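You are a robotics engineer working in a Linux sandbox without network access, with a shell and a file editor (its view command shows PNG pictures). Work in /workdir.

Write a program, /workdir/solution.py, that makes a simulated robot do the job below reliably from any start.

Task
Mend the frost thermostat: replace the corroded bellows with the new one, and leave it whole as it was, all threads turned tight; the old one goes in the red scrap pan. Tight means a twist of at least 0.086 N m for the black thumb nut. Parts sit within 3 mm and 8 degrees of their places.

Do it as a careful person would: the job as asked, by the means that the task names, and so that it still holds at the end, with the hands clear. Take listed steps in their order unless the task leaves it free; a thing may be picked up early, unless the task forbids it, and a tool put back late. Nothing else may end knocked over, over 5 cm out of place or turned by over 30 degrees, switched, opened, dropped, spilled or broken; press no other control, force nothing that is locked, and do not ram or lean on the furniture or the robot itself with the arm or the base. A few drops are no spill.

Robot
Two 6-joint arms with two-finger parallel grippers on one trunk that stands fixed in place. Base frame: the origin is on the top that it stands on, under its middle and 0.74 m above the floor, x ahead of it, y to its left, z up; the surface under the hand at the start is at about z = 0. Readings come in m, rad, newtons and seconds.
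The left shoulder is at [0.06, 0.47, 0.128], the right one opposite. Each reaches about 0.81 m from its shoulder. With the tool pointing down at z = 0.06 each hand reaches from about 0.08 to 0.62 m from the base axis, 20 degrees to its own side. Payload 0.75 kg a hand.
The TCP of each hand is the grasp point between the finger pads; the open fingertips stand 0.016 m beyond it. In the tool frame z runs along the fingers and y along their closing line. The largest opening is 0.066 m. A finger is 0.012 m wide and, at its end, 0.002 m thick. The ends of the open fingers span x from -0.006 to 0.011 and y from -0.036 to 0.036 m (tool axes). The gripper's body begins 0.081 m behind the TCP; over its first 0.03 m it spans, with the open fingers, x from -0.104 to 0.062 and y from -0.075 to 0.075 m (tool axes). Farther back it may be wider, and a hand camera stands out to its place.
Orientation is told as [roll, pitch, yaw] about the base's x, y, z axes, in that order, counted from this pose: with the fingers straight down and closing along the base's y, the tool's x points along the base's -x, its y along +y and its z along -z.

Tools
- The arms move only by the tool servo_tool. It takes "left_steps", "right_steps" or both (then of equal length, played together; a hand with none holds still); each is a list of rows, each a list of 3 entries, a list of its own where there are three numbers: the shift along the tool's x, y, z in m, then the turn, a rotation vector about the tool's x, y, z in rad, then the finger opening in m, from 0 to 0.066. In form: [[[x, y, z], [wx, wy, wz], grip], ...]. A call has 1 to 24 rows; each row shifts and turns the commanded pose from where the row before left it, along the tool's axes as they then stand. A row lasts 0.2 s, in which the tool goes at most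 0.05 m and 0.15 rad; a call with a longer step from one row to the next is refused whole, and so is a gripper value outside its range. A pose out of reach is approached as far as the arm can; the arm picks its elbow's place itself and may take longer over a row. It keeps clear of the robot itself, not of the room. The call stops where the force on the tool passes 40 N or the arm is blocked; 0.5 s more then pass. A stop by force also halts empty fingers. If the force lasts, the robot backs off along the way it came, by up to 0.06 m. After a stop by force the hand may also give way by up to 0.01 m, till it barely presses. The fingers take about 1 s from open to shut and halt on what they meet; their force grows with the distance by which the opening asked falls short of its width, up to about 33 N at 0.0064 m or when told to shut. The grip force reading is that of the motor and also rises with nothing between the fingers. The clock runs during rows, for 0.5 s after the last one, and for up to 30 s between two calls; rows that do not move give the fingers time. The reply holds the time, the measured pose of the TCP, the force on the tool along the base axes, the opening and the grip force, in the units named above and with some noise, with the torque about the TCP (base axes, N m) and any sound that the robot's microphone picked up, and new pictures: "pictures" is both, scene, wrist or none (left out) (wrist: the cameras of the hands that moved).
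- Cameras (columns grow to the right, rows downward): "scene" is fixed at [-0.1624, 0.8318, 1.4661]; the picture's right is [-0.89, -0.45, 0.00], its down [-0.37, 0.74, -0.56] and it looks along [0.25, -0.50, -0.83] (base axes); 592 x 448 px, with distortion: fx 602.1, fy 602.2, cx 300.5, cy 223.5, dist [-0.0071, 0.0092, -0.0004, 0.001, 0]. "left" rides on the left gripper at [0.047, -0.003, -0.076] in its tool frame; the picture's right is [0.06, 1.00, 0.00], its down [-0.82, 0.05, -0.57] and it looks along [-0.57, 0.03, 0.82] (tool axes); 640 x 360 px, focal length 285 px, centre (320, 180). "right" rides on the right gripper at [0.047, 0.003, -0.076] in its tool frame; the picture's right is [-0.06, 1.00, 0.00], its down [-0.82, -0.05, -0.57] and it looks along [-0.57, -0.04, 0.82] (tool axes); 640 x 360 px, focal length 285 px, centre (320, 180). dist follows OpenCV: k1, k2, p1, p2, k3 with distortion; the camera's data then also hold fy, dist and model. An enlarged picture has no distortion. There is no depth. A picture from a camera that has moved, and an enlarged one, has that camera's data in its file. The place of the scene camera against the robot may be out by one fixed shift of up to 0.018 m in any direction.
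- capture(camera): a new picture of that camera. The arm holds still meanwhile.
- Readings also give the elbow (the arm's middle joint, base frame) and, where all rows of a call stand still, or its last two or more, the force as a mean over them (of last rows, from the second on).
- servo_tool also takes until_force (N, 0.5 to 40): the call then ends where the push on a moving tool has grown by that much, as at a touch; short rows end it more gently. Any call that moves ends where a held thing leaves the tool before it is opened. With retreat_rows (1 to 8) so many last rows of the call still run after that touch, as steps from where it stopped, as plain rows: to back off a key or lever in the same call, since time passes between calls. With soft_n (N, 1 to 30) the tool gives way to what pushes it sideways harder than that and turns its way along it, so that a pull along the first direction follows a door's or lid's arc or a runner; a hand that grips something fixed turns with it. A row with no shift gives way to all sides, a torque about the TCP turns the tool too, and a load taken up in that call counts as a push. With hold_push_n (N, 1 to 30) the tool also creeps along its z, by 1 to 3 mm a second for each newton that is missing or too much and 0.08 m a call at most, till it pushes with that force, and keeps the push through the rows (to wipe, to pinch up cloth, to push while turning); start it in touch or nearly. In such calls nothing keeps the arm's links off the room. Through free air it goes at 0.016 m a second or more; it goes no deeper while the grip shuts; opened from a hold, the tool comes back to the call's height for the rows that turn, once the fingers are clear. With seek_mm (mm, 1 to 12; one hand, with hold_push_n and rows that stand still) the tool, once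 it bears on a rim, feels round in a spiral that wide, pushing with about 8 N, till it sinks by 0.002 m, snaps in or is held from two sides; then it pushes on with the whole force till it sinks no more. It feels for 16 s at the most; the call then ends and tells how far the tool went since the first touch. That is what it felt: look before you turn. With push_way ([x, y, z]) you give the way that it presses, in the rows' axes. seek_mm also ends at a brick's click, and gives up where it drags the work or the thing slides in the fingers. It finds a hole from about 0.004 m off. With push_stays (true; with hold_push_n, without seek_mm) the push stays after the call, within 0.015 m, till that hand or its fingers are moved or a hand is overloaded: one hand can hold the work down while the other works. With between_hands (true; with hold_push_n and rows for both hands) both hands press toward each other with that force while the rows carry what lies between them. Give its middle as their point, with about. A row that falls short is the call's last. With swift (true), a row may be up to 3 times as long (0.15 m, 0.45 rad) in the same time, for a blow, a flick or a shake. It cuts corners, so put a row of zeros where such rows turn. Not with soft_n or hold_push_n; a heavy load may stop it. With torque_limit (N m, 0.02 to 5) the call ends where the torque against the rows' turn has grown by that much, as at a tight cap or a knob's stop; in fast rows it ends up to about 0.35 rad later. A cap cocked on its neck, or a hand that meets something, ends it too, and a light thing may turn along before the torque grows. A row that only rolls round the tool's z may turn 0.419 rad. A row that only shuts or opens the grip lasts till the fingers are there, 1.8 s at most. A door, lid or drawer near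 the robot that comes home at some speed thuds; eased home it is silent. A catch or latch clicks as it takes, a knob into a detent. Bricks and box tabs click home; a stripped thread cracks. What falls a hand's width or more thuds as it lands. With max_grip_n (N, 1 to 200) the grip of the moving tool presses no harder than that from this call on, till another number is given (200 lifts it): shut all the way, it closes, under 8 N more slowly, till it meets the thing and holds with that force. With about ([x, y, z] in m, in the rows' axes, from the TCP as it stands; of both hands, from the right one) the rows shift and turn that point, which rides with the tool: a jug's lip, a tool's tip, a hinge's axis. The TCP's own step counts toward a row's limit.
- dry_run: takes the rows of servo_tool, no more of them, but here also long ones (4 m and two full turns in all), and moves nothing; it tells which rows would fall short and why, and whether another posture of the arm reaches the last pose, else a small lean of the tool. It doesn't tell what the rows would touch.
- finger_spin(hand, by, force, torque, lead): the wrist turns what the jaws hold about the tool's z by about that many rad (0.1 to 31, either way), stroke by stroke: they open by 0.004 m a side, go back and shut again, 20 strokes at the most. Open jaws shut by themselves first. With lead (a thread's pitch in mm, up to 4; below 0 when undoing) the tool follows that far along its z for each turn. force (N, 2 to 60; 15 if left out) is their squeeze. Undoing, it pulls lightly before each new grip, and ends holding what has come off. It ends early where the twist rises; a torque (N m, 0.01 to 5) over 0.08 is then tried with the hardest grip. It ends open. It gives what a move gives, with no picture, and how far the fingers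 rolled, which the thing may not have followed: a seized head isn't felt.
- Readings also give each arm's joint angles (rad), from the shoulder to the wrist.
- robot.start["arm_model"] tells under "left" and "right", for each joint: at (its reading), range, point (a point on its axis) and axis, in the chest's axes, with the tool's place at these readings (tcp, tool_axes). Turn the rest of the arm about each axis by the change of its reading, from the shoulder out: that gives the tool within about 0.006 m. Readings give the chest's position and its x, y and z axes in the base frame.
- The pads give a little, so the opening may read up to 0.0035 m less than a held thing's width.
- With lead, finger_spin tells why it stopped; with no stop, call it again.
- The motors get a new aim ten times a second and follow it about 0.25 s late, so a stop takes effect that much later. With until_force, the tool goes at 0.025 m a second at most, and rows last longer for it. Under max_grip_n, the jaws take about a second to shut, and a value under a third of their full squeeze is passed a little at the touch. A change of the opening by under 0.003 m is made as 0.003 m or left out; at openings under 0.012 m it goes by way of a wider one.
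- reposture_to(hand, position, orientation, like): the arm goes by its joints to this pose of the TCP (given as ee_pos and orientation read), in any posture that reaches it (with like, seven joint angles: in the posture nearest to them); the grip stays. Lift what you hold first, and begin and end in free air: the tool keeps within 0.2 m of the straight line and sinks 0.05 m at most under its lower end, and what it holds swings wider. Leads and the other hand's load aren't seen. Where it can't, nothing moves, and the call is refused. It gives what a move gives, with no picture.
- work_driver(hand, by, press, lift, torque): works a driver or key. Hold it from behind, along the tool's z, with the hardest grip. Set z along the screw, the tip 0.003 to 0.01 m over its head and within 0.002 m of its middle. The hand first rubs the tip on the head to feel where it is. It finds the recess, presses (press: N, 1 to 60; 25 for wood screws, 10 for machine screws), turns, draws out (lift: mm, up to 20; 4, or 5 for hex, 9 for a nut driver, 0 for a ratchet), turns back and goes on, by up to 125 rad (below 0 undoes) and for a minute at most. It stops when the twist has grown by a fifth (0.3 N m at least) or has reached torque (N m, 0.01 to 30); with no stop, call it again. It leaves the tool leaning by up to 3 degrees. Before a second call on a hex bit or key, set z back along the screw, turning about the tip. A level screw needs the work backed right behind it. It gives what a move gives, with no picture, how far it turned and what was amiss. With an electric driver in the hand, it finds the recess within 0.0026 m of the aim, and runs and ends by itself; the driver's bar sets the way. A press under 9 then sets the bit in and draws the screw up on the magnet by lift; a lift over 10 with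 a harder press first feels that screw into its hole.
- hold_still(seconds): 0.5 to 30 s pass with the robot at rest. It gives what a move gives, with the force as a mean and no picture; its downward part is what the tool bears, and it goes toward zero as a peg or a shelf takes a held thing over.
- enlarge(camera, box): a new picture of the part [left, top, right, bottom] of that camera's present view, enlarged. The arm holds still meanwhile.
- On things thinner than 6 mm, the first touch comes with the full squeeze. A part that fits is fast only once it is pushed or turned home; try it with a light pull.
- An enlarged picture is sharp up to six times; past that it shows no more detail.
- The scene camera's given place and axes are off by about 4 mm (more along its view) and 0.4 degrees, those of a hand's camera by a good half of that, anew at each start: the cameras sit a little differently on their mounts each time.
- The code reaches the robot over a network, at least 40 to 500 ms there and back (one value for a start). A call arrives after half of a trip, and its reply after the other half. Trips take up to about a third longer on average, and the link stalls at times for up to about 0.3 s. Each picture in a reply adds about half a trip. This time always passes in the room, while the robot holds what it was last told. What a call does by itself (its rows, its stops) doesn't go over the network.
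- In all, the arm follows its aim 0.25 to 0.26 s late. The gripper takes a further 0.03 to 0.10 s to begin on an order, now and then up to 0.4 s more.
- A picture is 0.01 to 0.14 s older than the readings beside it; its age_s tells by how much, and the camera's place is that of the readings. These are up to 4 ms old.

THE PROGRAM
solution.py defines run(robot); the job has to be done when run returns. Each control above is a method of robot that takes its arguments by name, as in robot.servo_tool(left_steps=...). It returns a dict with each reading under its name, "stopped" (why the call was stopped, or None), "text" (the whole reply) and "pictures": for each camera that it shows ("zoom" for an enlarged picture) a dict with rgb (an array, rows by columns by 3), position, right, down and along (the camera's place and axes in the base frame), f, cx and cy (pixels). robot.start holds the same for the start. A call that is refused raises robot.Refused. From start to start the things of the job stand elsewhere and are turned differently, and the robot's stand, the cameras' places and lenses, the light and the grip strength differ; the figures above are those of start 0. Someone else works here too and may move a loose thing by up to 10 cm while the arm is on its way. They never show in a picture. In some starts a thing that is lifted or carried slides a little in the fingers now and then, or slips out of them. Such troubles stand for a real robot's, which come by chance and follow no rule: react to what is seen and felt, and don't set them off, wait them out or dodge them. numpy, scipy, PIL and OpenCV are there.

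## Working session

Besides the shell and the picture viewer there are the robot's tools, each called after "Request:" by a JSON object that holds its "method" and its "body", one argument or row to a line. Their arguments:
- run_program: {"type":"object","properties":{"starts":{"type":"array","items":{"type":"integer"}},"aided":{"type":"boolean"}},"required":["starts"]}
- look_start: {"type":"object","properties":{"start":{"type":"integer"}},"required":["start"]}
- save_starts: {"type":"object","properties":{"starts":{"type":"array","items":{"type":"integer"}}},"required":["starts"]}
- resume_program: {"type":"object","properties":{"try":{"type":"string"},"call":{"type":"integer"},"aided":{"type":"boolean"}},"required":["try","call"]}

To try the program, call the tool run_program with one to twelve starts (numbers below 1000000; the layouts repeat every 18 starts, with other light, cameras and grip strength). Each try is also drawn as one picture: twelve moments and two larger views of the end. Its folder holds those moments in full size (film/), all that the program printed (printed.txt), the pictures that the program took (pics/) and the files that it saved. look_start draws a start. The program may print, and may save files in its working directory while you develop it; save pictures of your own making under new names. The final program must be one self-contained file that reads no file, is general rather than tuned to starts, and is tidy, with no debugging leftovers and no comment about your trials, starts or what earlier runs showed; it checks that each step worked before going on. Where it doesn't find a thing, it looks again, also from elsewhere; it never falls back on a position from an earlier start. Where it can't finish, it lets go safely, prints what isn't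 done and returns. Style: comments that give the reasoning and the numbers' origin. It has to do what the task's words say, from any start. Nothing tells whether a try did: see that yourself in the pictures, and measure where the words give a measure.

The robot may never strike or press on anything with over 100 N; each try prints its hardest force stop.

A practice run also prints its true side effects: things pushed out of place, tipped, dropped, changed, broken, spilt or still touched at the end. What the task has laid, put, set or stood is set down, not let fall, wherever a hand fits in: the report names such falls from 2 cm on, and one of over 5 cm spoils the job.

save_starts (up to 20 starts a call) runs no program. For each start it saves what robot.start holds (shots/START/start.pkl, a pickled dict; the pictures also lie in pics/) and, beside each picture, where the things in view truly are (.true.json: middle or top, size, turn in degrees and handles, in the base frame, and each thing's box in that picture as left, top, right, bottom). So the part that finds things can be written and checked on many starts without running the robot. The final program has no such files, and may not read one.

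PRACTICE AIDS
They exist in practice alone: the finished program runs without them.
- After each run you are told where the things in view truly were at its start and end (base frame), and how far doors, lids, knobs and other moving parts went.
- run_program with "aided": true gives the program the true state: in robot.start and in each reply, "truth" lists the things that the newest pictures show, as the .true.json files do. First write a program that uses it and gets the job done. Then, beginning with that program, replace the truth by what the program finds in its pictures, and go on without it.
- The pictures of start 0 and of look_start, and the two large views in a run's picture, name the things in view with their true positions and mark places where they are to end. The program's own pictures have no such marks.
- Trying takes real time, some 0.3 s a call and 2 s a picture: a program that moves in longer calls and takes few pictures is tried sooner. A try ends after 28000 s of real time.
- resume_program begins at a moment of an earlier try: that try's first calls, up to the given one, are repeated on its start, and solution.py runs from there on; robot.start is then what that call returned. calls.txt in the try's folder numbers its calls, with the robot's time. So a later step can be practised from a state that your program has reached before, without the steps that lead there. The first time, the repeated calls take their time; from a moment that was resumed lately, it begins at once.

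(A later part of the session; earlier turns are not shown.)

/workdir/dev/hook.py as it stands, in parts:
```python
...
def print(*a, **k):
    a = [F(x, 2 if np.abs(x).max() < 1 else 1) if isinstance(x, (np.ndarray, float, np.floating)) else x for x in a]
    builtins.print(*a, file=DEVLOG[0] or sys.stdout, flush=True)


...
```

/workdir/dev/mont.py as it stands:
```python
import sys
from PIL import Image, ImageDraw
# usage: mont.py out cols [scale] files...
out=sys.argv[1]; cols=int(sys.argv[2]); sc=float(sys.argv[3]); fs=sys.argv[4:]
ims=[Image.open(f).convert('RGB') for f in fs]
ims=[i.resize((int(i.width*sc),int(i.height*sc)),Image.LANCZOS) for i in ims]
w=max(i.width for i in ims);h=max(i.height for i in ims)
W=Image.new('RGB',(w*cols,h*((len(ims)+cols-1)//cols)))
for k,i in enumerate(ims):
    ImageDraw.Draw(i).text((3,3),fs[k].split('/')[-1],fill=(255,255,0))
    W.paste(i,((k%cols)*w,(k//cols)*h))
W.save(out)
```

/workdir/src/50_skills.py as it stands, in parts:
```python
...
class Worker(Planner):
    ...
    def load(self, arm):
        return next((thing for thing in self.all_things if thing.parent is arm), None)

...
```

```bash
cd /workdir; sed -n 1,300p src/60_job.py
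```

```text
# ---------------------------------------------------------------- the job

TURN = 2 * np.pi
FLAT = TURN / 8          # the nut grips like an octagon, whose corners lie along the plate when it is tight
# The widths are what the fingers read on each part. The hollow bellows is held lightly, the rest with the full squeeze.
BELLOWS_GRIPS = [Grip(36.8, 7, 45, 15, middle=13), Grip(12.5, 9, 30, 15, (0, 180), (0,)).by_faces(12.5)]
BRIDGE_GRIPS = [Grip(23.2, 8.5, 35, 200, (90, 270), (0, 12, 24, -12), middle=15.5),
                Grip(7, -2, 30, 200, (0, 180), (0, 20, -20), (24, -24)).by_faces(4, (0, 180))]
NUT_GRIPS = [Grip(14.2, 3, 30, 200, range(0, 360, 45), (0,), pad=0, middle=4.8), Grip(8.7, -2, 25, 200, (0, 180), (0,)).by_faces(5)]
COVER_GRIPS = [Grip(55.3, 25, 62, 200, (0, 180), (0, 15, 30, 45, -15, -30), (6, -6, 18, -18, 30, 42))]
KNOB_GRIPS = [Grip(31, 5, 30, 200, tilts=(0, 12, 24, 36, 46, -12, -24), middle=11), Grip(18, 2, 35, 200, (0, 180), (0,)).by_faces(9.5)]
PLATE_GRIPS = [Grip(55.3, 2.5, 45, 200, (0, 180), (0, 15, 30, -15, -30), (-10, 10, 30, -30))]
SPINDLE_GRIP = Grip(4.6, 28.3, 25, 200, tilts=(0, 15, 30, 45, -15, -30))


class Job(Worker):
    def __init__(self, robot):
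        on_its_side, upside_down = [(0, 90, 0)], [(0, 180, 0)]
        self.plate = Thing("thermostat", PLATE, PLATE_GRIPS, look_alike=180)
        self.old, self.new = (Thing(name, solids, BELLOWS_GRIPS, clear=42, is_round=True, home=shift(AXIS, 0, 11), topples=topples)
                              for name, solids, topples in (("corroded bellows", OLD_BELLOWS, on_its_side),
                                                            ("new bellows", NEW_BELLOWS, on_its_side + upside_down)))
        self.bridge = Thing("bridge", BRIDGE, BRIDGE_GRIPS, clear=24, look_alike=180, home=shift(AXIS, 0, 33), topples=[(90, 0, 0), (109, 0, 0)])
        self.nuts = [Thing("thumb nut", NUT, NUT_GRIPS, clear=16, is_round=True, home=shift(x, 0, 41) @ flat(0, 0, FLAT / 2), topples=on_its_side)
                     for x in STUDS]
        self.cover = Thing("cover", COVER, COVER_GRIPS, clear=66, look_alike=180, home=shift(0, 0, 10))
        self.knob = Thing("knob", KNOB, KNOB_GRIPS, clear=20, is_round=True, home=shift(AXIS, 0, 58), topples=[(0, 111, 0)] + upside_down)
        self.tray, self.pan = Thing("spares tray", SPARES_TRAY, margin=4, look_alike=90), Thing("scrap pan", SCRAP_PAN, margin=4, look_alike=90)
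        self.leaflet, card = Thing("leaflet", PROP, margin=15), Thing("card", CARD, margin=15)
        foot, post = Thing("post's foot", POST_FOOT, margin=10), Thing("post", POST, margin=10)
        parts = [self.old, self.bridge, self.cover, self.knob, *self.nuts]
        super().__init__(robot, [self.plate, *parts, self.new, self.tray, self.pan, self.leaflet, card, foot, post])
        for part in parts:
            self.put(part, self.plate, part.home, FITTED)
        self.put(card, self.leaflet, CARD_PLACE, RIGID)
        self.put(foot, None, np.eye(4), RIGID)
        self.put(post, foot, POST_PLACE, RIGID)
        foot.loose = False
        self.turns_up = {nut: 0.0 for nut in self.nuts}      # from tight
        self.snapped = []                                    # the push fits that have been pressed home again
        self.origin = self.bench = None                      # where the thermostat belongs, and where it is worked on
        self.dial = Dial()

    # ---- finding the things

    def survey(self):
        for arm in self.arms:
            # Back along its own length the arm meets nothing, wherever the things stand.
            arm.stride(np.r_[arm.q[0], arm.rest[1:5], arm.q[5]], arm.rest, speed=0.15)
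        wanted, scene, evidence = (self.plate, self.tray, self.pan), self.picture(self.scene), 0
        for station in range(len(self.arms[0].lookouts)):
            for arm in self.arms if station else ():
                arm.stride(arm.lookouts[station])
            pictures = [scene] + [self.picture(arm.camera) for arm in self.arms]
            for thing in wanted:
                if thing.local is not None or self.locate(thing, pictures[station > 0:], np.array([0.15, 0]), 0.55):
                    for picture in pictures[station > 0:]:
                        self.observe(picture, self.family(thing), 0.72)
            evidence = self.find_leaflet(pictures, evidence)
            if all(thing.local is not None for thing in wanted):
                break
        for thing in wanted:
            if thing.local is None and not self.search(thing, np.array([0.2, 0]), (0.35,)):
                raise Trouble("the %s is not to be found" % thing.name)

    def find_leaflet(self, pictures, evidence):
        def faces_robot(places):
            return np.cos(np.arctan2(places[:, 1], places[:, 0] - 0.1) - places[:, 2] - np.pi / 2) > 0.6

        fit, T = self.candidates(self.leaflet, pictures, np.array([0.15, 0]), 0.7, allowed=faces_robot)[0]
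        if fit > max(evidence, 0.4):
            self.put(self.leaflet, None, T, STANDING + spread(15, 0, 0, 3))
            for picture in pictures:
                self.observe(picture, self.family(self.leaflet))
        return max(fit, evidence)

    def circle(self, arm):
        """Look at the thermostat from three unlike sides, and yield each picture."""
        def novelty(T):
            return min((norm(gap(S, T)[3:]) + 3 * norm((S - T)[:3, 2]) for S in seen), default=0)

        self.retire(arm.other)
        seen = []
        for _ in range(3):
            views = self.viewpoints(arm, apply(self.plate.T, [0, 0, 0.05]), 0.19)
            if views:
                seen.append(min(views, key=lambda view: view[0] - novelty(view[1]))[1])
                self.travel(arm, arm.reach(seen[-1]), OPEN)
                yield self.look(arm, self.plate)

    def inspect(self):
        """See the things from close by. Views from unlike sides show how each camera and each joint is off."""
        for arm in self.arms:
            list(self.circle(arm))
        self.origin = self.bench = self.plate.T
        arm = self.bring_camera(self.tray.T[:3, 3], 0.24)
        if arm:
            self.look(arm, self.tray)
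        if not self.search(self.new, self.tray.T[:2, 3], (0.08, 0.2)):
            raise Trouble("the %s is not to be found" % self.new.name)

    def look(self, arm, thing):
        """Any look that has the knob in it also serves to learn its setting, or later to read it."""
        picture, knob = super().look(arm, thing), self.knob
        if knob.parent is thing.root is self.plate and not self.snapped:
            self.dial.learn(picture, knob, self.things)
        elif knob.parent is arm or knob.parent is None and thing is knob:
            knob.local = knob.local @ flat(0, 0, self.dial.read(picture, knob, self.things))
        return picture

    def is_home(self, part):
        """A nut cannot lie that near its stud without being on it, if only on the tip."""
        off = inv(self.plate.T @ part.home) @ part.T
        aside, up, tilt = (6, 11, 20) if part in self.nuts else (2.5, 3.5, 5)
        return (norm(off[:2, 3]) < aside * MM and -3 * MM < off[2, 3] < up * MM and tilt_of(off) < tilt * DEG
                and (part.is_round or abs(yaw_of(off)) < 5 * DEG))

    def fit_on(self, part):
        """From now on the part rides with the plate, turned as it is."""
        turn = yaw_of(inv(self.plate.T @ part.home) @ part.T) * part.is_round
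        height = np.clip(self.turns_up.get(part, 0), 0, THREAD) * PITCH
        self.put(part, self.plate, part.home @ flat(0, 0, turn, height), FITTED)

    def find_again(self, thing):
        before, was_on = thing.T, thing.parent is self.plate
        found = super().find_again(thing)
        self.dial.reach = 180 if thing is self.knob else self.dial.reach
        if found and thing is self.plate and self.origin is not None:
            # The hands can only have swung it about a stud. If neither has stayed, someone has given it a new place.
            if min(norm(((thing.T - before) @ nut.home)[:2, 3]) for nut in self.nuts) > 25 * MM:
                self.origin, self.bench = (thing.T @ inv(before) @ T for T in (self.origin, self.bench))
        elif found and thing.home is not None and self.is_home(thing):
            if thing in self.nuts and not was_on:
                self.turns_up[thing] = THREAD
            self.fit_on(thing)
        return found

    # ---- moving the whole thermostat

    def supposing(self, T, cost):
        """What cost() would be with the thermostat standing at T."""
        before, self.plate.local = self.plate.local, T
        try:
            return cost() if self.room_at(self.plate, T) > 5 * MM else np.inf
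        finally:
            self.plate.local = before

    def slide(self, goal):
        """Slide the thermostat to a goal, by its cover if that is on. Tells if a hand could do that."""
        part = self.cover if self.cover.parent is self.plate else self.plate
        grip = part.grip
        ways = [(cost + self.supposing(goal, lambda: self.strain(arm, part.T @ G, grip.opening, grip.rise)), arm, G)
                for cost, arm, G in self.holds(part, grip)]
        cost, arm, G = min(ways, key=lambda way: way[0], default=(np.inf, None, None))
        if cost == np.inf:
            return False
        self.reach_round(arm, part, G, grip)
        self.shut_on(arm, part, grip)
        start, step = arm.T, gap(arm.T, goal @ inv(self.plate.T) @ arm.T)
        held = inv(start) @ self.plate.T
        arm.stride(*[arm.angles_for(raised(moved(start, part * step), mm)) for part, mm in ((0.3, 1), (0.7, 1), (1, -1))], speed=0.03, free=False)
        self.plate.local = arm.T @ held
        self.stand(self.plate, spread(3, 0, 0, 2))
        self.leave(arm)
        self.look(arm, self.plate)
        return True

    def with_room(self, plan, limit):
        """The outcome of plan(), which begins with its cost. If that is over the limit, a place close by may suit better."""
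        outcome = plan()
        for distance in (35, 80) if outcome[0] > limit else ():
            places = [flat(*(self.origin[:2, 3] + rot([0, 0, turn * FLAT])[:2, 0] * distance * MM), yaw_of(self.origin)) for turn in range(8)]
            cost, place = min(((self.supposing(T, lambda: plan()[0]), T) for T in places + [self.origin]), key=lambda way: way[0])
            if cost < outcome[0] - 3 and self.slide(place):
                self.bench, outcome = place, plan()
            if outcome[0] < np.inf:
                break
        return outcome

    def put_back(self):
        """The work may have moved the thermostat; more than a little of that is undone."""
        for _ in range(3):
            off = inv(self.origin) @ self.plate.T
            if norm(off[:2, 3]) < 20 * MM and abs(yaw_of(off)) < 12 * DEG:
                return
            step = gap(self.plate.T, self.origin)
            if not any(self.slide(moved(self.plate.T, part * step)) for part in (1, 0.6, 0.3)):
                raise Trouble("the %s cannot be moved back" % self.plate.name)

    # ---- pulling off the push fits

    def hold_cover_and(self, thing, grip, pull):
        """One hand on the cover and the other on a part above it. Returns the arms in that order."""
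        def plan():
            cost, *holds = self.two_holds(self.cover, thing, grip, pull, 5 * MM * min(self.tries, 3))
            return cost + sum(self.remoteness(nut) for nut in self.nuts), *holds

        cost, first, H, G = self.with_room(plan, 12)
        if cost == np.inf:
            raise Trouble("two hands cannot get at the %s" % self.plate.name)
        for arm, part, hold, its_grip in ((first, self.cover, H, self.cover.grip), (first.other, thing, G, grip)):
            self.reach_round(arm, part, hold, its_grip)
            self.shut_on(arm, part, its_grip)
        return first, first.other

    def pull_off(self, arm, thing):
        """The thermostat stands loose, so the other hand presses down a little harder than this one pulls."""
        holder = arm.other
        self.take(arm, thing)
        angles, holder_angles, start, arm.heard, holder.heard = arm.q, holder.q, (arm.T - holder.T)[2, 3], "", ""
        for force in range(6, 31, 4):        # friction adds some 7 N to the reading, and at 40 N the robot stops
            stopped = holder.push([0, 0, -min(force + 4, 25)], holder_angles) or arm.push([0, 0, force], angles)
            print("   pull", force, arm.force, holder.force, ((arm.T - holder.T)[2, 3] - start) / MM, arm.width, holder.width)  # DEV
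            free = "pop" in arm.heard + holder.heard or (arm.T - holder.T)[2, 3] - start > 2.5 * MM
            if free or stopped:
                break
        arm.push([0, 0, 0])
        holder.push([0, 0, 0])
        if not free:
            self.fit_on(thing)
            raise Trouble("the %s does not come off" % thing.name)

    def take_off_knob(self):
        if self.knob.parent is self.plate:
            holder, arm = self.hold_cover_and(self.knob, self.knob.grip, -18)
            self.pull_off(arm, self.knob)
            self.rise(arm, self.knob.clear)
            self.lay_aside(self.knob)
            self.retire(arm)
            self.leave(holder)
        self.lay_aside(self.knob)

    def take_off_cover(self):
        if self.cover.parent is self.plate:
            arm, holder = self.hold_cover_and(self.bridge, SPINDLE_GRIP, 18)
            self.pull_off(arm, self.cover)
            self.leave(holder)
            self.retire(holder)
            self.rise(arm, self.cover.clear - self.above(self.cover))
        self.lay_aside(self.cover)

    def lay_aside(self, thing):
        """Bring a part to the bare table, from its place or from wherever it has fallen."""
        if thing.parent not in self.arms and (thing in self.lost or self.room_at(thing, flat(*thing.T[:2, 3], yaw_of(thing.T))) < 3 * MM):
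            self.pick(thing)
        if thing.parent in self.arms:
            self.park(thing.parent, thing.T[:2, 3])

    # ---- threads

    def remoteness(self, nut):
        """A cost for a nut that even the nearer arm has to stretch for; a nearly straight arm steers badly."""
        return (max(min(norm(arm.kin.to_wrist(nut.T @ nut.grip.poses[0][1])) for arm in self.arms) - 0.545, 0) / 0.01) ** 2

    def strokes(self, nut):
        """The arm that can best turn a nut, and between which angles of its last joint."""
        def way(arm):
            cost, G = min(((self.strain(arm, nut.T @ G, nut.grip.opening, nut.grip.rise), G) for _, G in nut.grip.poses), key=lambda way: way[0])
            low, high = self.roll_range(arm, nut.T @ G, nut.grip.opening)
            return cost + self.remoteness(nut) / 2 + (6 / (high - low - FLAT / 2) if high - low > FLAT else np.inf), arm, low, high

        cost, *best = self.with_room(lambda: min(map(way, self.arms), key=lambda way: way[0]), 6)
        if cost == np.inf:
            raise Trouble("there is no room to turn the %s" % nut.name)
        return best

    def grip_nut(self, arm, nut, start, end):
        """Shut the fingers on two flats of a nut, for a stroke of the last joint from about start towards end."""
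        holds = [(arm.kin.roll_sign * q[5], G) for _, G in nut.grip.poses for q in [arm.reach(nut.T @ G)] if q is not None]
        holds = sorted((hold for hold in holds if -0.02 < (hold[0] - start) / (end - start) < 1), key=lambda hold: abs(hold[0] - start))
        if not holds:
            raise Trouble("no hand can get at the %s" % nut.name)
        roll, G = holds[0]
        if arm.opening > 0:
            self.hover(arm, nut, holds[:5][-1][1], nut.grip)     # a look from the other side shows where the hand's own axis is
            self.reach_round(arm, nut, G, nut.grip)
        else:
            # The press has slid the fingertips down to the bridge. They must not sink beside it when they open.
            arm.push([0, 0, 2])
            arm.opening = 25 * MM
            arm.nudge(nut.T @ flat(0, 0, yaw_of(inv(nut.T) @ arm.T) + np.pi) @ nut.grip.poses[0][1])
            arm.roll(roll - arm.roll_angle, 0.4)
            self.look(arm, nut)
            arm.settle(nut.T @ G, 0.5, 4)
        self.shut_on(arm, nut, nut.grip)

    def twist(self, arm, nut, angle, press, **options):
        """One stroke, clockwise if positive. Tells if it was stopped by the torque.

        The press keeps the thermostat from turning along. Under it the hand strays, so it aims back to where the work began.
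        """
        before, strayed = (arm.roll_angle, yaw_of(self.plate.T)), ((self.plate.T - self.bench) @ nut.home)[:3, 3] * [1, 1, 0]
        back = -strayed * min(0.6, 2.5 * MM / (norm(strayed) + 1e-9)) * (0.3 < self.turns_up[nut] < THREAD - 1)
        arm.push([0, 0, -press], arm.angles_for(pose(None, back) @ arm.T))
        stopped = arm.roll(angle, **options)
        self.turns_up[nut] -= (arm.roll_angle - before[0]) / TURN
        self.fit_on(nut)
        self.loosen(self.plate, spread(1.5, 0, 0, 6 if stopped else 2))
```

```bash
cd /workdir; sed -n 300,545p src/60_job.py; cat dev/hook.py
```

```text
        self.loosen(self.plate, spread(1.5, 0, 0, 6 if stopped else 2))
        self.look(arm, nut)
        self.turns_up[nut] -= wrap(yaw_of(self.plate.T) - before[1]) / TURN
        nut.local = nut.local @ flat(0, 0, yaw_of(inv(nut.T) @ arm.T) + np.pi)
        print("   stroke %.2f" % self.turns_up[nut], arm.force, arm.torque, (inv(nut.T) @ arm.T)[:3, 3] / MM, "%.4f" % arm.width, "strayed", strayed[:2] / MM, wrap(yaw_of(self.plate.T) - before[1]) / DEG)  # DEV
        return bool(stopped)

    def comes_away(self, arm, part):
        """Lift a part a little and see whether the thermostat stays behind. If not, lower it again."""
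        arm.push([0, 0, 0])
        start, place, standing = arm.T, part.local, self.plate.T
        self.take(arm, part)
        for height in (12, 26):
            arm.settle(raised(start, height), 1.5, 3, free=False)
            self.check_hold(arm)
            # The picture is fitted from both guesses: that the thermostat hangs from the hand, and that it stands.
            picture, fits = self.picture(arm.camera), []
            for T, doubt in ((arm.T @ inv(start) @ standing, spread(2, 1, 2, 2)), (standing, STANDING + spread(1.5, 0, 0, 1.5))):
                self.put(self.plate, None, T, doubt)
                fits.append(self.fit(picture, self.family(self.plate)).share)
            print("   lift %.2f %.2f" % tuple(fits), (arm.T - start)[2, 3] / MM)  # DEV
            if abs(fits[1] - fits[0]) > 0.2 and max(fits) > 0.7:
                break
        if fits[1] > max(fits[0] - 0.1, 0.55):
            return True
        self.put(part, self.plate, place, FITTED)
        self.loosen(self.plate, spread(2, 0, 0, 3))
        arm.settle(start, 1, 3, free=False)
        return False

    def unscrew(self, nut):
        if nut.parent is self.plate:
            self.turn_off(nut, *self.strokes(nut))
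        with suppress(Hidden):       # a nut that has rolled under the bridge must wait till that is off
            self.lay_aside(nut)

    def turn_off(self, nut, arm, low, high):
        stuck = int(not 0.1 < self.turns_up[nut] < THREAD - 0.3)
        for _ in range(60):
            if stuck and self.turns_up[nut] > THREAD - 0.3:
                # A nut that has been let go on the stud's tip catches again, and has to be turned on before it turns off.
                self.grip_nut(arm, nut, low, high)
                self.turns_up[nut], stuck = THREAD, 0
                self.twist(arm, nut, min(high - arm.roll_angle, np.pi), 6, torque_limit=0.12)
            self.grip_nut(arm, nut, high, low)
            before, stroke = self.turns_up[nut], arm.roll_angle - low
            to_go = (THREAD - before) * TURN
            if stuck:
                stroke = min(stroke, FLAT)
                stopped = self.twist(arm, nut, -stroke, min(10 + 5 * stuck, 25))
            else:
                # So the thread is made to end in the middle of a stroke.
                stroke = to_go - stroke / 2 if 0.7 * stroke < to_go < 1.3 * stroke else min(stroke, max(to_go, 0) + np.pi)
                stopped = self.twist(arm, nut, -stroke, 6, torque_limit=0.15)
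            stuck = stuck + 1 if stopped or (self.turns_up[nut] - before) * TURN < 0.5 * stroke - 5 * DEG else 0
            if self.turns_up[nut] > THREAD - 0.3 * bool(stuck) and self.comes_away(arm, nut):
                return
            if stuck > 4:
                break
        raise Trouble("the %s does not come off" % nut.name)

    def screw_on(self, nut):
        if nut.parent is not self.plate:
            self.insert(nut, 8)
            self.turns_up[nut] = THREAD
            self.fit_on(nut)
        arm, low, high = self.strokes(nut)
        sticks = stops = 0
        for _ in range(70):
            if arm.opening > 0 or arm.roll_angle > high - (FLAT if stops == 0 else FLAT / 3):
                self.grip_nut(arm, nut, low, high)
            if self.turns_up[nut] > 0.45:
                sticks += self.twist(arm, nut, min(high - arm.roll_angle, (self.turns_up[nut] - 0.35) * TURN), 6, torque_limit=0.12)
            else:
                # A stop comes a quarter second late, hence the slow rows. Two stops running at well over 0.086 N m: it is tight.
                stopped = self.twist(arm, nut, min(high - arm.roll_angle, 39 * DEG), 12, step=1.8 * DEG, torque_limit=0.14)
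                stops = stops + 1 if stopped else 0
            if stops == 2:
                self.leave(arm)
                self.look(arm, nut)
                return
            if sticks == 3:                      # it is cocked on the thread: off with it, and anew
                self.turn_off(nut, arm, low, high)
                break
            if self.turns_up[nut] < -0.6:        # it should be down by now, if it has taken the thread at all
                if self.comes_away(arm, nut):
                    break
                self.turns_up[nut] = 0.45
        raise Trouble("the %s does not get tight" % nut.name)

    # ---- the bellows

    def scrap_old(self):
        while not (self.old.parent is None and (np.abs(inv(self.pan.T) @ self.old.T)[:3, 3] < [0.05, 0.05, 0.024]).all()):
            arm, goal = self.fetch(self.old, self.turns(self.old, self.pan.T @ shift(z=TRAY_FLOOR)))
            in_pan = inv(self.pan.T) @ goal
            self.travel(arm, arm.reach(raised(goal @ inv(self.old.local), 45)))
            self.look(arm, self.pan)
            self.set_down(arm, flat(*(self.pan.T @ in_pan)[:2, 3], yaw_of(goal), TRAY_FLOOR * MM), TRAY_FLOOR * MM)

    def clear_plate(self):
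        for part in [self.new] * (self.new.parent is not None) + self.nuts:
            self.lay_aside(part)

    # ---- putting it together

    def align(self, arm, thing, home):
        """Bring a part over its place on the plate, going by pictures that show both."""
        def target():
            return raised(self.plate.T @ home @ inv(thing.local), thing.clear)

        def edges_in_view(T):
            shapes = [(part.solids, inv(T @ arm.camera.local) @ part.T) for part in self.family(self.plate)]
            return sum(len(picture.edges(shapes + [(thing.solids, inv(arm.camera.local) @ thing.local)], i)[0]) for i in range(len(shapes)))

        # The part hides much of the plate, so look first from the side that shows most for the least way.
        self.retire(arm.other)
        picture, frame, views = self.look(arm, thing), flat(0, 0, yaw_of(target())), []
        for aside in [(0, 0), (-15, 0), (-30, 0), (40, 0), (0, 35), (0, -35), (0, 65), (0, -65)]:
            T = pose(None, (frame @ shift(*aside))[:3, 3]) @ target()
            if arm.reach(T) is not None and self.gaps(arm, [arm.reach(T)], arm.width, True).min() > 0:
                views.append((edges_in_view(T) / (1 + norm(aside) / 60), T))
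        self.travel(arm, arm.reach(max(views, key=lambda view: view[0], default=(0, target()))[1]))
        self.look(arm, self.plate)
        if norm(gap(arm.T, target())[:2]) > 8 * MM:
            self.travel(arm, arm.reach(target()))
        arm.settle(target(), 1.0, 3)
        self.look(arm, self.plate)

    def above(self, thing):
        """How many mm a part is above its place."""
        return (inv(self.plate.T) @ thing.T - thing.home)[2, 3] / MM

    def insert(self, thing, entry):
        """Start a part on its studs, seat or spindle, which it meets `entry` mm above its place. Returns the arm."""
        goal = self.plate.T @ thing.home
        arm, goal = self.fetch(thing, [goal] if thing is self.knob else self.turns(thing, goal))     # the knob keeps its setting
        home = inv(self.plate.T) @ goal
        self.align(arm, thing, home)
        for miss in range(9):
            # The holes leave about 1.3 mm of play. After a miss, try a little further out each time, all round.
            aside = flat(0, 0, 2.4 * miss) @ shift(0.2 * miss) @ flat(0, 0, -2.4 * miss)
            arm.come_down(raised(self.plate.T @ home @ aside @ inv(thing.local), entry + 3), 0.6)
            arm.go_on(self.above(thing) - entry + 6)
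            self.check_hold(arm)
            self.look(arm, self.plate)
            print("   insert", (inv(self.plate.T @ home) @ thing.T)[:3, 3] / MM, rotvec((inv(self.plate.T @ home) @ thing.T)[:3, :3]) / DEG, "F", arm.force)  # DEV
            if self.above(thing) < entry - 2:
                return arm
            self.rise(arm, 5)
        self.rise(arm, thing.clear - self.above(thing))
        self.park(arm, self.plate.T[:2, 3])
        raise Trouble("the %s does not go on" % thing.name)

    def seat(self, part, entry):
        """Set a part in its place, let go, and see that it has stayed there."""
        if part.parent is self.plate:
            return
        arm = self.insert(part, entry)
        arm.go_on(self.above(part) + 4)
        print("   seated", self.above(part), arm.force)  # DEV
        self.fit_on(part)
        self.leave(arm)
        if not self.sits(part, self.look(arm, part)):
            self.put(part, None, part.T, STANDING)
            raise self.miss(part)

    def sits(self, part, picture):
        """Does the picture show a loose part in its place?"""
        self.loosen(part, spread(2, 2, 3, 2))
        sits = self.observe(picture, [part], 0.4) and self.is_home(part)
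        print("   placed", part.name, sits, "%.2f" % self.share, (inv(part.home) @ part.local)[:3, 3] / MM, rotvec((inv(part.home) @ part.local)[:3, :3]) / DEG)  # DEV
        self.fit_on(part)
        return sits

    def check_inside(self):
        unsure = [self.new, self.bridge]
        for arm in sorted(self.arms, key=lambda arm: norm((arm.T - self.plate.T)[:3, 3])):
            for picture in self.circle(arm):
                unsure = [part for part in unsure if not self.sits(part, picture)]
                if not unsure:
                    return
        raise Hidden("the %s is not to be seen in its place" % unsure[0].name)

    def press_on(self, thing, entry):
        if thing.parent is self.plate and thing in self.snapped:
            return
        for arm in self.arms:
            arm.heard = ""
        if thing.parent is self.plate:
            arm = self.grasp(thing)
        else:
            arm = self.insert(thing, entry)
            arm.go_on(self.above(thing) + 2)
        angles = arm.q
        # The robot stops at a reading of 40 N, which friction lets it reach at about 32. More takes a brief, brisk push.
        for force in (6, 11, 16, 21, 26, 31, 45):
            if "snap" in arm.heard:
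                break
            arm.push([0, 0, -force], angles, 0.02 if force < 40 else 0.1)
            print("   press", force, self.above(thing), arm.force, arm.heard)  # DEV
        self.fit_on(thing)
        # With no snap heard it is taken and pressed once more, and then tried with a light pull.
        if "snap" not in arm.heard and (self.tries == 0 or self.comes_away(arm, thing)):
            raise Trouble("the %s does not snap home" % thing.name)
        self.snapped.append(thing)
        self.leave(arm)
        self.look(arm, thing)

    def steps(self):
        return [("find the things", self.survey), ("see them from close by", self.inspect),
                ("take off the knob", self.take_off_knob), ("take off the cover", self.take_off_cover),
                ("undo one nut", lambda: self.unscrew(self.nuts[0])), ("undo the other nut", lambda: self.unscrew(self.nuts[1])),
                ("take off the bridge", lambda: self.lay_aside(self.bridge)), ("put the old bellows in the pan", self.scrap_old),
                ("clear the plate", self.clear_plate), ("seat the new bellows", lambda: self.seat(self.new, 7)),
                ("put the bridge back", lambda: self.seat(self.bridge, 15)), ("screw on one nut", lambda: self.screw_on(self.nuts[0])),
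                ("screw on the other nut", lambda: self.screw_on(self.nuts[1])), ("check the inside", self.check_inside),
                ("put the cover back", lambda: self.press_on(self.cover, 11)), ("put the knob back", lambda: self.press_on(self.knob, 8.7)),
                ("leave the thermostat where it stood", self.put_back)]


def run(robot):
    job = Job(robot)
    steps, setbacks = job.steps(), 0
    try:
        while steps:
            try:
                job.attempt(steps[0][1])
                steps.pop(0)
            except Trouble:
                # A nut may have rolled under the bridge, or the bellows has jumped from its seat: take it apart and begin anew.
                if setbacks == 2 or job.new.parent is not job.plate or job.cover.parent is job.plate:
                    raise
                job.attempt(job.stand_down)
                steps, setbacks = job.steps()[4:], setbacks + 1
        print("The thermostat is mended.")
    except Trouble as trouble:
        print("Stopped because %s. Not done: %s." % (trouble, "; ".join(what for what, _ in steps)))
    try:
        job.attempt(job.stand_down)
    except Trouble as trouble:
        print("The hands are not clear, because %s." % trouble)


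# ================================================================ DEV HOOKS
import pickle, time, sys, traceback
np.set_printoptions(precision=2, suppress=True, linewidth=200)
import builtins
DEVLOG = [None]


def print(*a, **k):
    a = [F(x, 2 if np.abs(x).max() < 1 else 1) if isinstance(x, (np.ndarray, float, np.floating)) else x for x in a]
    builtins.print(*a, file=DEVLOG[0] or sys.stdout, flush=True)


def F(v, n=1):
    return ",".join("%.*f" % (n, x) for x in np.ravel(v))


TRUE_NAMES = {"thermostat": "thermostat wall plate", "cover": "vented cover", "knob": "temperature knob", "bridge": "switch bridge"}


class Spy:
    def __init__(self, robot):
        self.robot, self.start, self.Refused, self.n, self.truth, self.t = robot, robot.start, robot.Refused, 0, [], 0

    def __getattr__(self, name):
        def call(**kw):
            r = getattr(self.robot, name)(**kw)
            self.n += 1; self.reply = r
            self.t = r.get("t", self.t)
            if r.get("truth"): self.truth = r["truth"]
            if r.get("pictures"): self.last = r
            if r.get("stopped") or "heard" in r["text"] or "as far as" in r["text"] or name in ("reposture_to", "finger_spin") or "seek_mm" in kw:
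                print("   [%d]" % self.n, name, r.get("stopped"), "|", " | ".join(l for l in r["text"].split("\n") if not l.startswith(("left", "right", "chest", "t:")))[:400])
            return r
        return call


def state_of(job):
    for arm in job.arms: arm.hold_of = next((i + 100 * k for i, t in enumerate(job.all_things) for k, g in enumerate(list(t.grips) + [g.narrow for g in t.grips]) if g is arm.hold), -1) if arm.hold else None
    ix = lambda n: None if n is None else job.nodes.index(n)
    return dict(P=job.P.copy(), nodes=[{k: getattr(n, k) for k in ("aim", "ease", "ease_doubt", "offset", "opening", "told_opening", "seen_at", "q", "width", "hold_of", "astray")} if n in job.arms
                                       else (ix(n.parent), n.local) for n in job.nodes], turns=[job.turns_up[n] for n in job.nuts],
                more=dict(origin=job.origin, bench=job.bench, dial=dict(job.dial.__dict__), snapped=[ix(n) for n in job.snapped], lost=[ix(n) for n in job.lost]))


def restore(job, d):
    job.P = d["P"].copy(); job.turns_up = dict(zip(job.nuts, d.get("turns", (0, 0))))
    for n, s in zip(job.nodes, d["nodes"]):
        if n in job.arms:
            n.__dict__.update(s); i = s.get("hold_of"); n.told_opening = s.get("told_opening", n.opening)
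            n.hold = None if i is None else SPINDLE_GRIP if i < 0 else (lambda gs: gs + [g.narrow for g in gs])(job.all_things[i % 100].grips)[i // 100]
        else: n.parent, n.local = None if s[0] is None else job.nodes[s[0]], s[1]
    m = d.get("more")
    if m:
        job.origin, job.bench = m["origin"], m["bench"]; job.dial.__dict__.update(m["dial"])
        job.snapped, job.lost = [job.nodes[i] for i in m["snapped"]], [job.nodes[i] for i in m["lost"]]
    else: job.origin = job.bench = job.plate.local


def mark(job, name):
    print("MARK", name, "call", job.robot.n, "t", job.robot.t)
    pickle.dump(dict(state_of(job), call=job.robot.n), open("state_%s.pkl" % name, "wb"))


def true_of(job, thing):
    name = TRUE_NAMES.get(thing.name, thing.name)
    c = [t for t in job.robot.truth if "centre" in t and (t["name"].endswith(name) or name == "thumb nut" and "nut" in t["name"])]
    return min(c, key=lambda t: norm(np.array(t["centre"][:2]) - thing.T[:2, 3])) if c else None


def tl(job):
    print("   truth", [(t["name"].split()[-1], [round(c * 1000) for c in t["centre"]], t["yaw"], t.get("tilt")) for t in job.robot.truth if t["name"] not in ("leaflet", "scrap pan", "red scrap pan", "spares tray")])


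_picture, _observe, _COUNT = World.picture, World.observe, [0]


def picture_(self, camera, zoom_on=None):
    p = _picture(self, camera, zoom_on)
    _COUNT[0] += 1
    p.number = _COUNT[0]
    p.canvas = cv2.resize(p.rgb, None, fx=1.5, fy=1.5, interpolation=cv2.INTER_CUBIC)[..., ::-1].copy()
    cv2.drawContours(p.canvas, cv2.findContours(cv2.resize(p.hidden, None, fx=1.5, fy=1.5), cv2.RETR_LIST, cv2.CHAIN_APPROX_SIMPLE)[0], -1, (255, 128, 0), 1)
    p.path = "v_%03d_%s.jpg" % (p.number, camera.name)
    cv2.imwrite(p.path, p.canvas)
    data = dict(list(self.robot.last["pictures"].values())[0]); data["rgb"] = cv2.imencode(".png", data["rgb"])[1]
    with open("log.pkl", "ab") as f:
        pickle.dump(dict(number=p.number, call=self.robot.n, camera=camera.name, data=data, state=state_of(self), truth=self.robot.truth, zoom=zoom_on is not None), f)
    return p


def observe_(self, picture, group, need=0.6, unseen=0.3):
    before = inv(picture.camera.T) @ group[0].T
    picture.last = None
    result = _observe(self, picture, group, need, unseen); shares = [self.share]
    if need < 1 and picture.last is not None:
        thing, ok = group[0], shares[-1] >= need
        t = true_of(self, thing)
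        d = inv(before) @ inv(picture.camera.T) @ thing.T
        e = "" if t is None else "e %s %.0f" % (F((thing.T[:3, 3] - np.r_[t["centre"][:2], t["foot_top_z"][0]]) * 1000, 0), wrap(yaw_of(thing.T) - t["yaw"] * DEG) / DEG)
        arm = picture.camera.parent
        if ok or need < 0.61:
            print("  p%d c%d %s %s%s %.2f n=%d d=%s %.1f %s" % (picture.number, self.robot.n, picture.camera.name[0], thing.name.split()[-1][:6], "" if ok else " FAIL", shares[-1], len(picture.last[1]),
                  F(d[:3, 3] * 1000), norm(rotvec(d[:3, :3])) / DEG, e))
            at = np.vstack([f[1] for f in picture.last[0]])
            for a, w in zip(at, picture.last[2]):
                cv2.circle(picture.canvas, tuple(int(v) for v in ((a + .5) * 1.5 - .5) * 16), 12, (0, 0, 255) if not ok else (255, 0, 255) if w > .45 else (0, 200, 255), -1, cv2.LINE_AA, 4)
            cv2.imwrite(picture.path, picture.canvas)
    return result


World.picture, World.observe = picture_, observe_


def begin(robot, resume=None):
    spy = Spy(robot)
    if resume is None:
        return Job(spy)
    run_dir, name = resume
    d = pickle.load(open("/workdir/runs/%s/state_%s.pkl" % (run_dir, name), "rb"))
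    spy.start = pickle.load(open("/workdir/runs/%s/start.pkl" % run_dir, "rb"))
    job = Job(spy)
    restore(job, d)
    spy.n = d["call"]
    r = spy.hold_still(seconds=0.5)
    for arm in job.arms: arm.read(r)
    return job


_run = run


def whole(robot):
    """The real run(), with marks."""
    t0, jobs, attempt, steps = time.time(), [], Job.attempt, Job.steps
    pickle.dump(robot.start, open("start.pkl", "wb"))

    def steps_(self):
        out = []
        for i, (what, step) in enumerate(steps(self)):
            f = lambda step=step: step()
            f.tag = i, what
            out.append((what, f))
        return out

    def attempt_(self, step):
        jobs[:] = [self]
        i, what = getattr(step, "tag", (17, "stand down"))
        mark(self, str(i)); print("STEP", i, what, "real %.0f" % (time.time() - t0))
        return attempt(self, step)
    Job.steps, Job.attempt = steps_, attempt_
    try:
        _run(Spy(robot))
        extra(jobs[0])
    except Exception:
        print(traceback.format_exc()); builtins.print("EXC", traceback.format_exc().strip().split("\n")[-1])
    print("END calls", jobs[0].robot.n, "pictures", _COUNT[0], "real %.0f" % (time.time() - t0))
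    text = open("dev.txt").read()
    builtins.print("troubles", text.count("TROUBLE"), [l for l in text.split("\n") if l.startswith(("The ", "Stopped"))])


def run(robot):
    DEVLOG[0] = open("dev.txt", "w")
    if (RESUME, FIRST, LAST) == (None, 0, 99):
        return whole(robot)
    job = begin(robot, RESUME)
    pickle.dump(job.robot.start, open("start.pkl", "wb"))
    t0 = time.time()
    steps = job.steps()
    try:
        for i, (what, step) in enumerate(steps):
            if FIRST <= i < LAST:
                mark(job, str(i)); print("STEP", i, what, "real %.0f" % (time.time() - t0))
                job.attempt(step)
        mark(job, str(min(LAST, len(steps))))
        if LAST >= len(steps): job.attempt(job.stand_down)
        extra(job)
    except Exception:
        print(traceback.format_exc()); builtins.print("EXC", traceback.format_exc().strip().split("\n")[-1])
    print("END calls", job.robot.n, "pictures", _COUNT[0], "real %.0f" % (time.time() - t0))


RESUME, FIRST, LAST = None, 0, 99


def extra(job):
    pass
```

```bash
cd /workdir; cp -r src dev/src_064; awk '/^STEP 15/,0' runs/064_start322/dev.txt | grep -v "rank" | cut -c1-190 | head -150; grep "MARK 1[45]" runs/064_start322/dev.txt
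```

```text
STEP 15 put the knob back real 2312
  p145 c650 r knob 0.94 n=184 d=-0.1,-2.3,0.5 0.0 e -3,0,0 -0
   dial 0 0.85 -0.17 2052
   hover -1.3,-0.8,-1.7 -0.46,0.31,0.44 0.06,-0.95,-0.90,-0.15,0.43,0.00
   shut knob 0.0307
  p146 c658 r knob 0.80 n=158 d=0.0,0.1,-0.4 0.1 e -4,0,-0 -1
   dial 1 0.84 -0.15 1179
  p147 c660 r knob 0.85 n=161 d=-0.0,0.0,-0.2 0.2 e -3,1,-0 1
  p147 c660 r thermo 0.98 n=118 d=-0.5,-0.5,-0.3 0.1 e -3,1,0 -0
   dial -1 0.81 -0.16 1175
  p148 c662 r knob 0.81 n=158 d=-0.0,0.0,-0.1 0.0 e -3,1,0 -0
  p148 c662 r thermo 0.95 n=64 d=0.1,-0.1,0.1 0.0 e -3,1,0 -0
   dial 0 0.82 -0.15 1175
      come_down -0.2,-0.1,-2.8 -0.32,0.41,0.10
      come_down 0.41,-0.10,-0.32 -0.05,-0.29,0.01
  p149 c666 r knob FAIL 0.49 n=160 d=0.0,0.0,0.0 0.0 e -3,1,3 -0
  p149 c666 r knob 0.82 n=183 d=1.0,-0.8,-0.0 7.3 e -4,-0,3 0
  p149 c666 r thermo 0.95 n=69 d=-0.1,-0.9,0.3 0.1 e -3,1,0 -0
   dial 0 0.82 -0.14 1213
   insert -0.9,1.0,8.0 -4.8,-5.0,-0.1 F 2.8,5.1,17.4
      come_down 0.4,0.7,2.1 0.09,-0.10,-0.08
      come_down 0.1,-0.6,-3.8 -0.36,0.05,0.10
      come_down 0.0,-0.1,-1.2 -0.15,0.11,-0.08
  p150 c672 r knob 0.61 n=180 d=-0.2,0.2,-0.0 0.4 e -3,1,-1 -0
  p150 c672 r thermo 0.95 n=66 d=-1.0,0.2,0.7 0.2 e -4,-0,0 -0
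   dial 0 0.82 -0.14 1196
   insert -0.7,0.9,7.5 0.50,0.68,0.07 F 1.3,2.9,18.6
      come_down 0.1,-1.1,-1.7 -0.56,-0.00,0.13
      come_down 0.22,-0.01,-0.62 0.02,0.11,0.07
  p151 c677 r knob 0.63 n=180 d=-0.2,0.1,-0.1 0.4 e -3,-0,-2 -0
  p151 c677 r thermo 0.95 n=67 d=-0.4,0.1,0.3 0.1 e -4,-0,0 -0
   dial 0 0.79 -0.14 1188
   insert -0.6,-0.0,7.2 0.46,0.48,-0.03 F 0.2,-0.1,16.5
      come_down 0.5,-1.2,-1.0 -0.44,0.25,-0.08
      come_down -0.68,-0.51,-0.31 -0.08,0.12,-0.16
      come_down 0.23,-0.12,-0.20 -0.12,0.03,0.26
  p152 c683 r knob 0.66 n=180 d=-0.1,0.1,-0.1 0.3 e -3,0,-2 -0
  p152 c683 r thermo 0.95 n=66 d=-0.2,-0.2,0.2 0.1 e -4,-1,0 -0
   dial 0 0.76 -0.14 1178
   insert -0.2,1.2,6.9 0.29,0.42,-0.27 F 1.4,3.7,18.5
      come_down 0.8,-1.9,-0.1 -0.51,-0.02,-0.11
      come_down -0.69,-0.62,0.32 -0.29,-0.05,0.19
      come_down 0.77,-0.34,-0.76 -0.02,-0.05,-0.25
      come_down -0.21,0.40,-0.12 0.16,0.06,0.04
  p153 c690 r knob 0.69 n=179 d=-0.1,0.1,-0.1 0.2 e -2,0,-3 -0
  p153 c690 r thermo 0.95 n=68 d=0.2,-0.2,0.1 0.1 e -5,-0,0 -0
   dial 0 0.72 -0.13 1173
   insert -1.4,0.7,7.0 0.33,0.32,-0.14 F 1.4,4.8,17.8
      come_down -0.79,-0.99,-0.41 -0.22,0.18,-0.06
      come_down 1.2,-0.2,-0.4 -0.36,-0.16,-0.09
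      come_down -0.23,-0.76,-0.47 -0.09,-0.13,0.11
      come_down 0.20,-0.11,0.35 0.10,-0.03,0.07
  p154 c697 r knob 0.76 n=178 d=-0.1,0.1,-0.1 0.1 e -2,0,-3 -0
  p154 c697 r thermo 0.96 n=70 d=-0.1,-0.2,0.0 0.1 e -5,-0,0 -0
   dial 0 0.71 -0.13 1172
   insert -0.3,-0.1,6.6 0.26,0.38,0.02 F 1.7,3.6,16.4
   press 6 6.6 3.4,3.7,15.1 
   press 11 6.5 3.6,5.5,19.7 
   press 16 6.6 3.4,2.2,21.9 
   press 21 6.4 1.6,-1.0,23.5 
   press 26 5.5 3.3,2.0,28.3 
   press 31 1.9 0.0,-3.3,28.3 
   [705] servo_tool stopped in row 3 (right hand): the force on the tool passed its limit at 40 N (the readings are from after the stop); the commanded pose is now the measured one | stops s
   press 45 1.6 1.0,3.2,3.2 
   TROUBLE the knob does not snap home
   [709] reposture_to None | stops so far: 1, the hardest at 40 N
  p155 c711 r thermo FAIL 0.37 n=283 d=0.0,0.0,-0.0 0.0 e -5,-1,0 -0
  p155 c711 r thermo FAIL 0.46 n=282 d=0.0,0.0,-0.0 0.0 e -5,-1,0 -0
   TROUBLE the thermostat is not where it was
  p160 c718 s thermo 0.84 n=765 d=-3.4,6.6,-8.2 0.1 e -1,2,-0 -0
  p161 c720 r thermo FAIL 0.45 n=274 d=-0.0,-0.0,0.0 0.0 e -1,2,-0 -0
  p161 c720 r thermo FAIL 0.36 n=279 d=-0.0,-0.0,0.0 0.0 e -1,2,-0 -0
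   TROUBLE the thermostat is not where it was
  p166 c727 s thermo 0.84 n=767 d=-0.7,1.3,-1.6 0.1 e -1,2,-0 -0
  p167 c729 r thermo FAIL 0.40 n=275 d=0.0,0.0,0.0 0.0 e -1,2,-0 -0
  p167 c729 r thermo FAIL 0.42 n=275 d=0.0,0.0,0.0 0.0 e -1,2,-0 -0
   TROUBLE the thermostat is not where it was
  p172 c736 s thermo 0.84 n=767 d=-0.2,0.3,-0.3 0.0 e -1,2,-0 0
  p173 c738 r thermo FAIL 0.39 n=278 d=0.0,0.0,0.0 0.0 e -1,2,-0 0
  p173 c738 r thermo FAIL 0.39 n=277 d=0.0,0.0,0.0 0.0 e -1,2,-0 0
   TROUBLE the thermostat is not where it was
  p178 c745 s thermo 0.84 n=767 d=-0.1,0.2,-0.2 0.0 e -1,2,-0 0
  p179 c747 r thermo FAIL 0.43 n=277 d=0.0,0.0,-0.0 0.0 e -1,2,-0 0
  p179 c747 r thermo FAIL 0.43 n=275 d=0.0,0.0,-0.0 0.0 e -1,2,-0 0
   TROUBLE the thermostat is not where it was
  p184 c754 s thermo 0.84 n=759 d=-0.1,0.1,-0.1 0.0 e -1,2,-0 0
  p185 c756 r thermo FAIL 0.44 n=274 d=0.0,0.0,-0.0 0.0 e -1,2,-0 0
  p185 c756 r thermo FAIL 0.45 n=276 d=0.0,0.0,-0.0 0.0 e -1,2,-0 0
   TROUBLE the thermostat is not where it was
  p190 c763 s thermo 0.84 n=755 d=-0.1,0.1,-0.1 0.0 e -1,2,-0 0
  p191 c765 r thermo FAIL 0.43 n=276 d=-0.0,0.0,-0.0 0.0 e -1,2,-0 0
  p191 c765 r thermo FAIL 0.39 n=277 d=-0.0,0.0,-0.0 0.0 e -1,2,-0 0
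   TROUBLE the thermostat is not where it was
Stopped because the thermostat is not where it was. Not done: put the knob back; leave the thermostat where it stood.
MARK 17 call 765 t 1693.5
STEP 17 stand down real 2619
   truth [('plate', [283, -105, 25], -93.0, 0), ('bellows', [283, -113, 22], -25.0, 0), ('bridge', [283, -113, 50], -94.0, 0), ('nut', [285, -75, 46], -85.0, 0), ('nut', [281, -150, 46], -90
END calls 767 pictures 191 real 2624
MARK 14 call 618 t 1414.1
MARK 15 call 648 t 1476.9
```

```bash
cd /workdir; cat > /tmp/a.py <<'E'
import pickle,sys
f=open('/workdir/runs/064_start322/log.pkl','rb')
while True:
    try: d=pickle.load(f)
    except EOFError: break
    if 144<=d['number']<=156:
        print(d['number'],d['call'],[(t['name'].split()[-1],[round(c*1000,1) for c in t['centre']],t['yaw'],t.get('tilt'),t.get('foot_top_z')) for t in d['truth'] if any(k in t['name'] for k in ('knob','bridge'))])
E
python3 /tmp/a.py; python3 dev/mont.py /tmp/m.jpg 2 0.9 runs/064_start322/v_148_right.jpg runs/064_start322/v_149_right.jpg runs/064_start322/v_150_right.jpg runs/064_start322/v_154_right.jpg
```

```text
144 648 [('bridge', [282.0, -116.0, 50.0], -94.0, 0, [0.033, 0.068]), ('knob', [382.0, -119.0, 10.0], -86.0, 0, [0.0, 0.019])]
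145 650 [('bridge', [282.0, -116.0, 50.0], -94.0, 0, [0.033, 0.068]), ('knob', [382.0, -119.0, 10.0], -86.0, 0, [0.0, 0.019])]
146 658 [('bridge', [282.0, -116.0, 50.0], -94.0, 0, [0.033, 0.068]), ('knob', [381.0, -119.0, 21.0], -85.0, 1, [0.011, 0.031])]
147 660 [('bridge', [282.0, -116.0, 50.0], -94.0, 0, [0.033, 0.068]), ('knob', [259.0, -89.0, 89.0], -94.0, 0, [0.08, 0.099])]
148 662 [('bridge', [282.0, -116.0, 50.0], -94.0, 0, [0.033, 0.068]), ('knob', [282.0, -115.0, 89.0], -93.0, 0, [0.079, 0.099])]
149 666 [('bridge', [282.0, -116.0, 50.0], -94.0, 0, [0.033, 0.068]), ('knob', [283.0, -113.0, 77.0], -93.0, 6, [0.064, 0.09])]
150 672 [('bridge', [283.0, -115.0, 50.0], -94.0, 0, [0.033, 0.068]), ('knob', [282.0, -114.0, 77.0], -93.0, 1, [0.067, 0.087])]
151 677 [('bridge', [283.0, -114.0, 50.0], -94.0, 0, [0.033, 0.068]), ('knob', [281.0, -113.0, 77.0], -93.0, 1, [0.068, 0.087])]
152 683 [('bridge', [283.0, -114.0, 50.0], -94.0, 0, [0.033, 0.068]), ('knob', [282.0, -114.0, 77.0], -93.0, 0, [0.067, 0.086])]
153 690 [('bridge', [282.0, -115.0, 50.0], -94.0, 0, [0.033, 0.068]), ('knob', [281.0, -113.0, 77.0], -93.0, 0, [0.068, 0.087])]
154 697 [('bridge', [282.0, -114.0, 50.0], -94.0, 0, [0.033, 0.068]), ('knob', [280.0, -114.0, 77.0], -93.0, 0, [0.068, 0.087])]
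155 711 [('bridge', [283.0, -113.0, 50.0], -94.0, 0, [0.033, 0.068]), ('knob', [274.0, -114.0, 75.0], -99.0, 27, [0.053, 0.097])]
156 713 [('bridge', [283.0, -113.0, 50.0], -94.0, 0, [0.033, 0.068]), ('knob', [274.0, -114.0, 75.0], -99.0, 27, [0.053, 0.097])]
```

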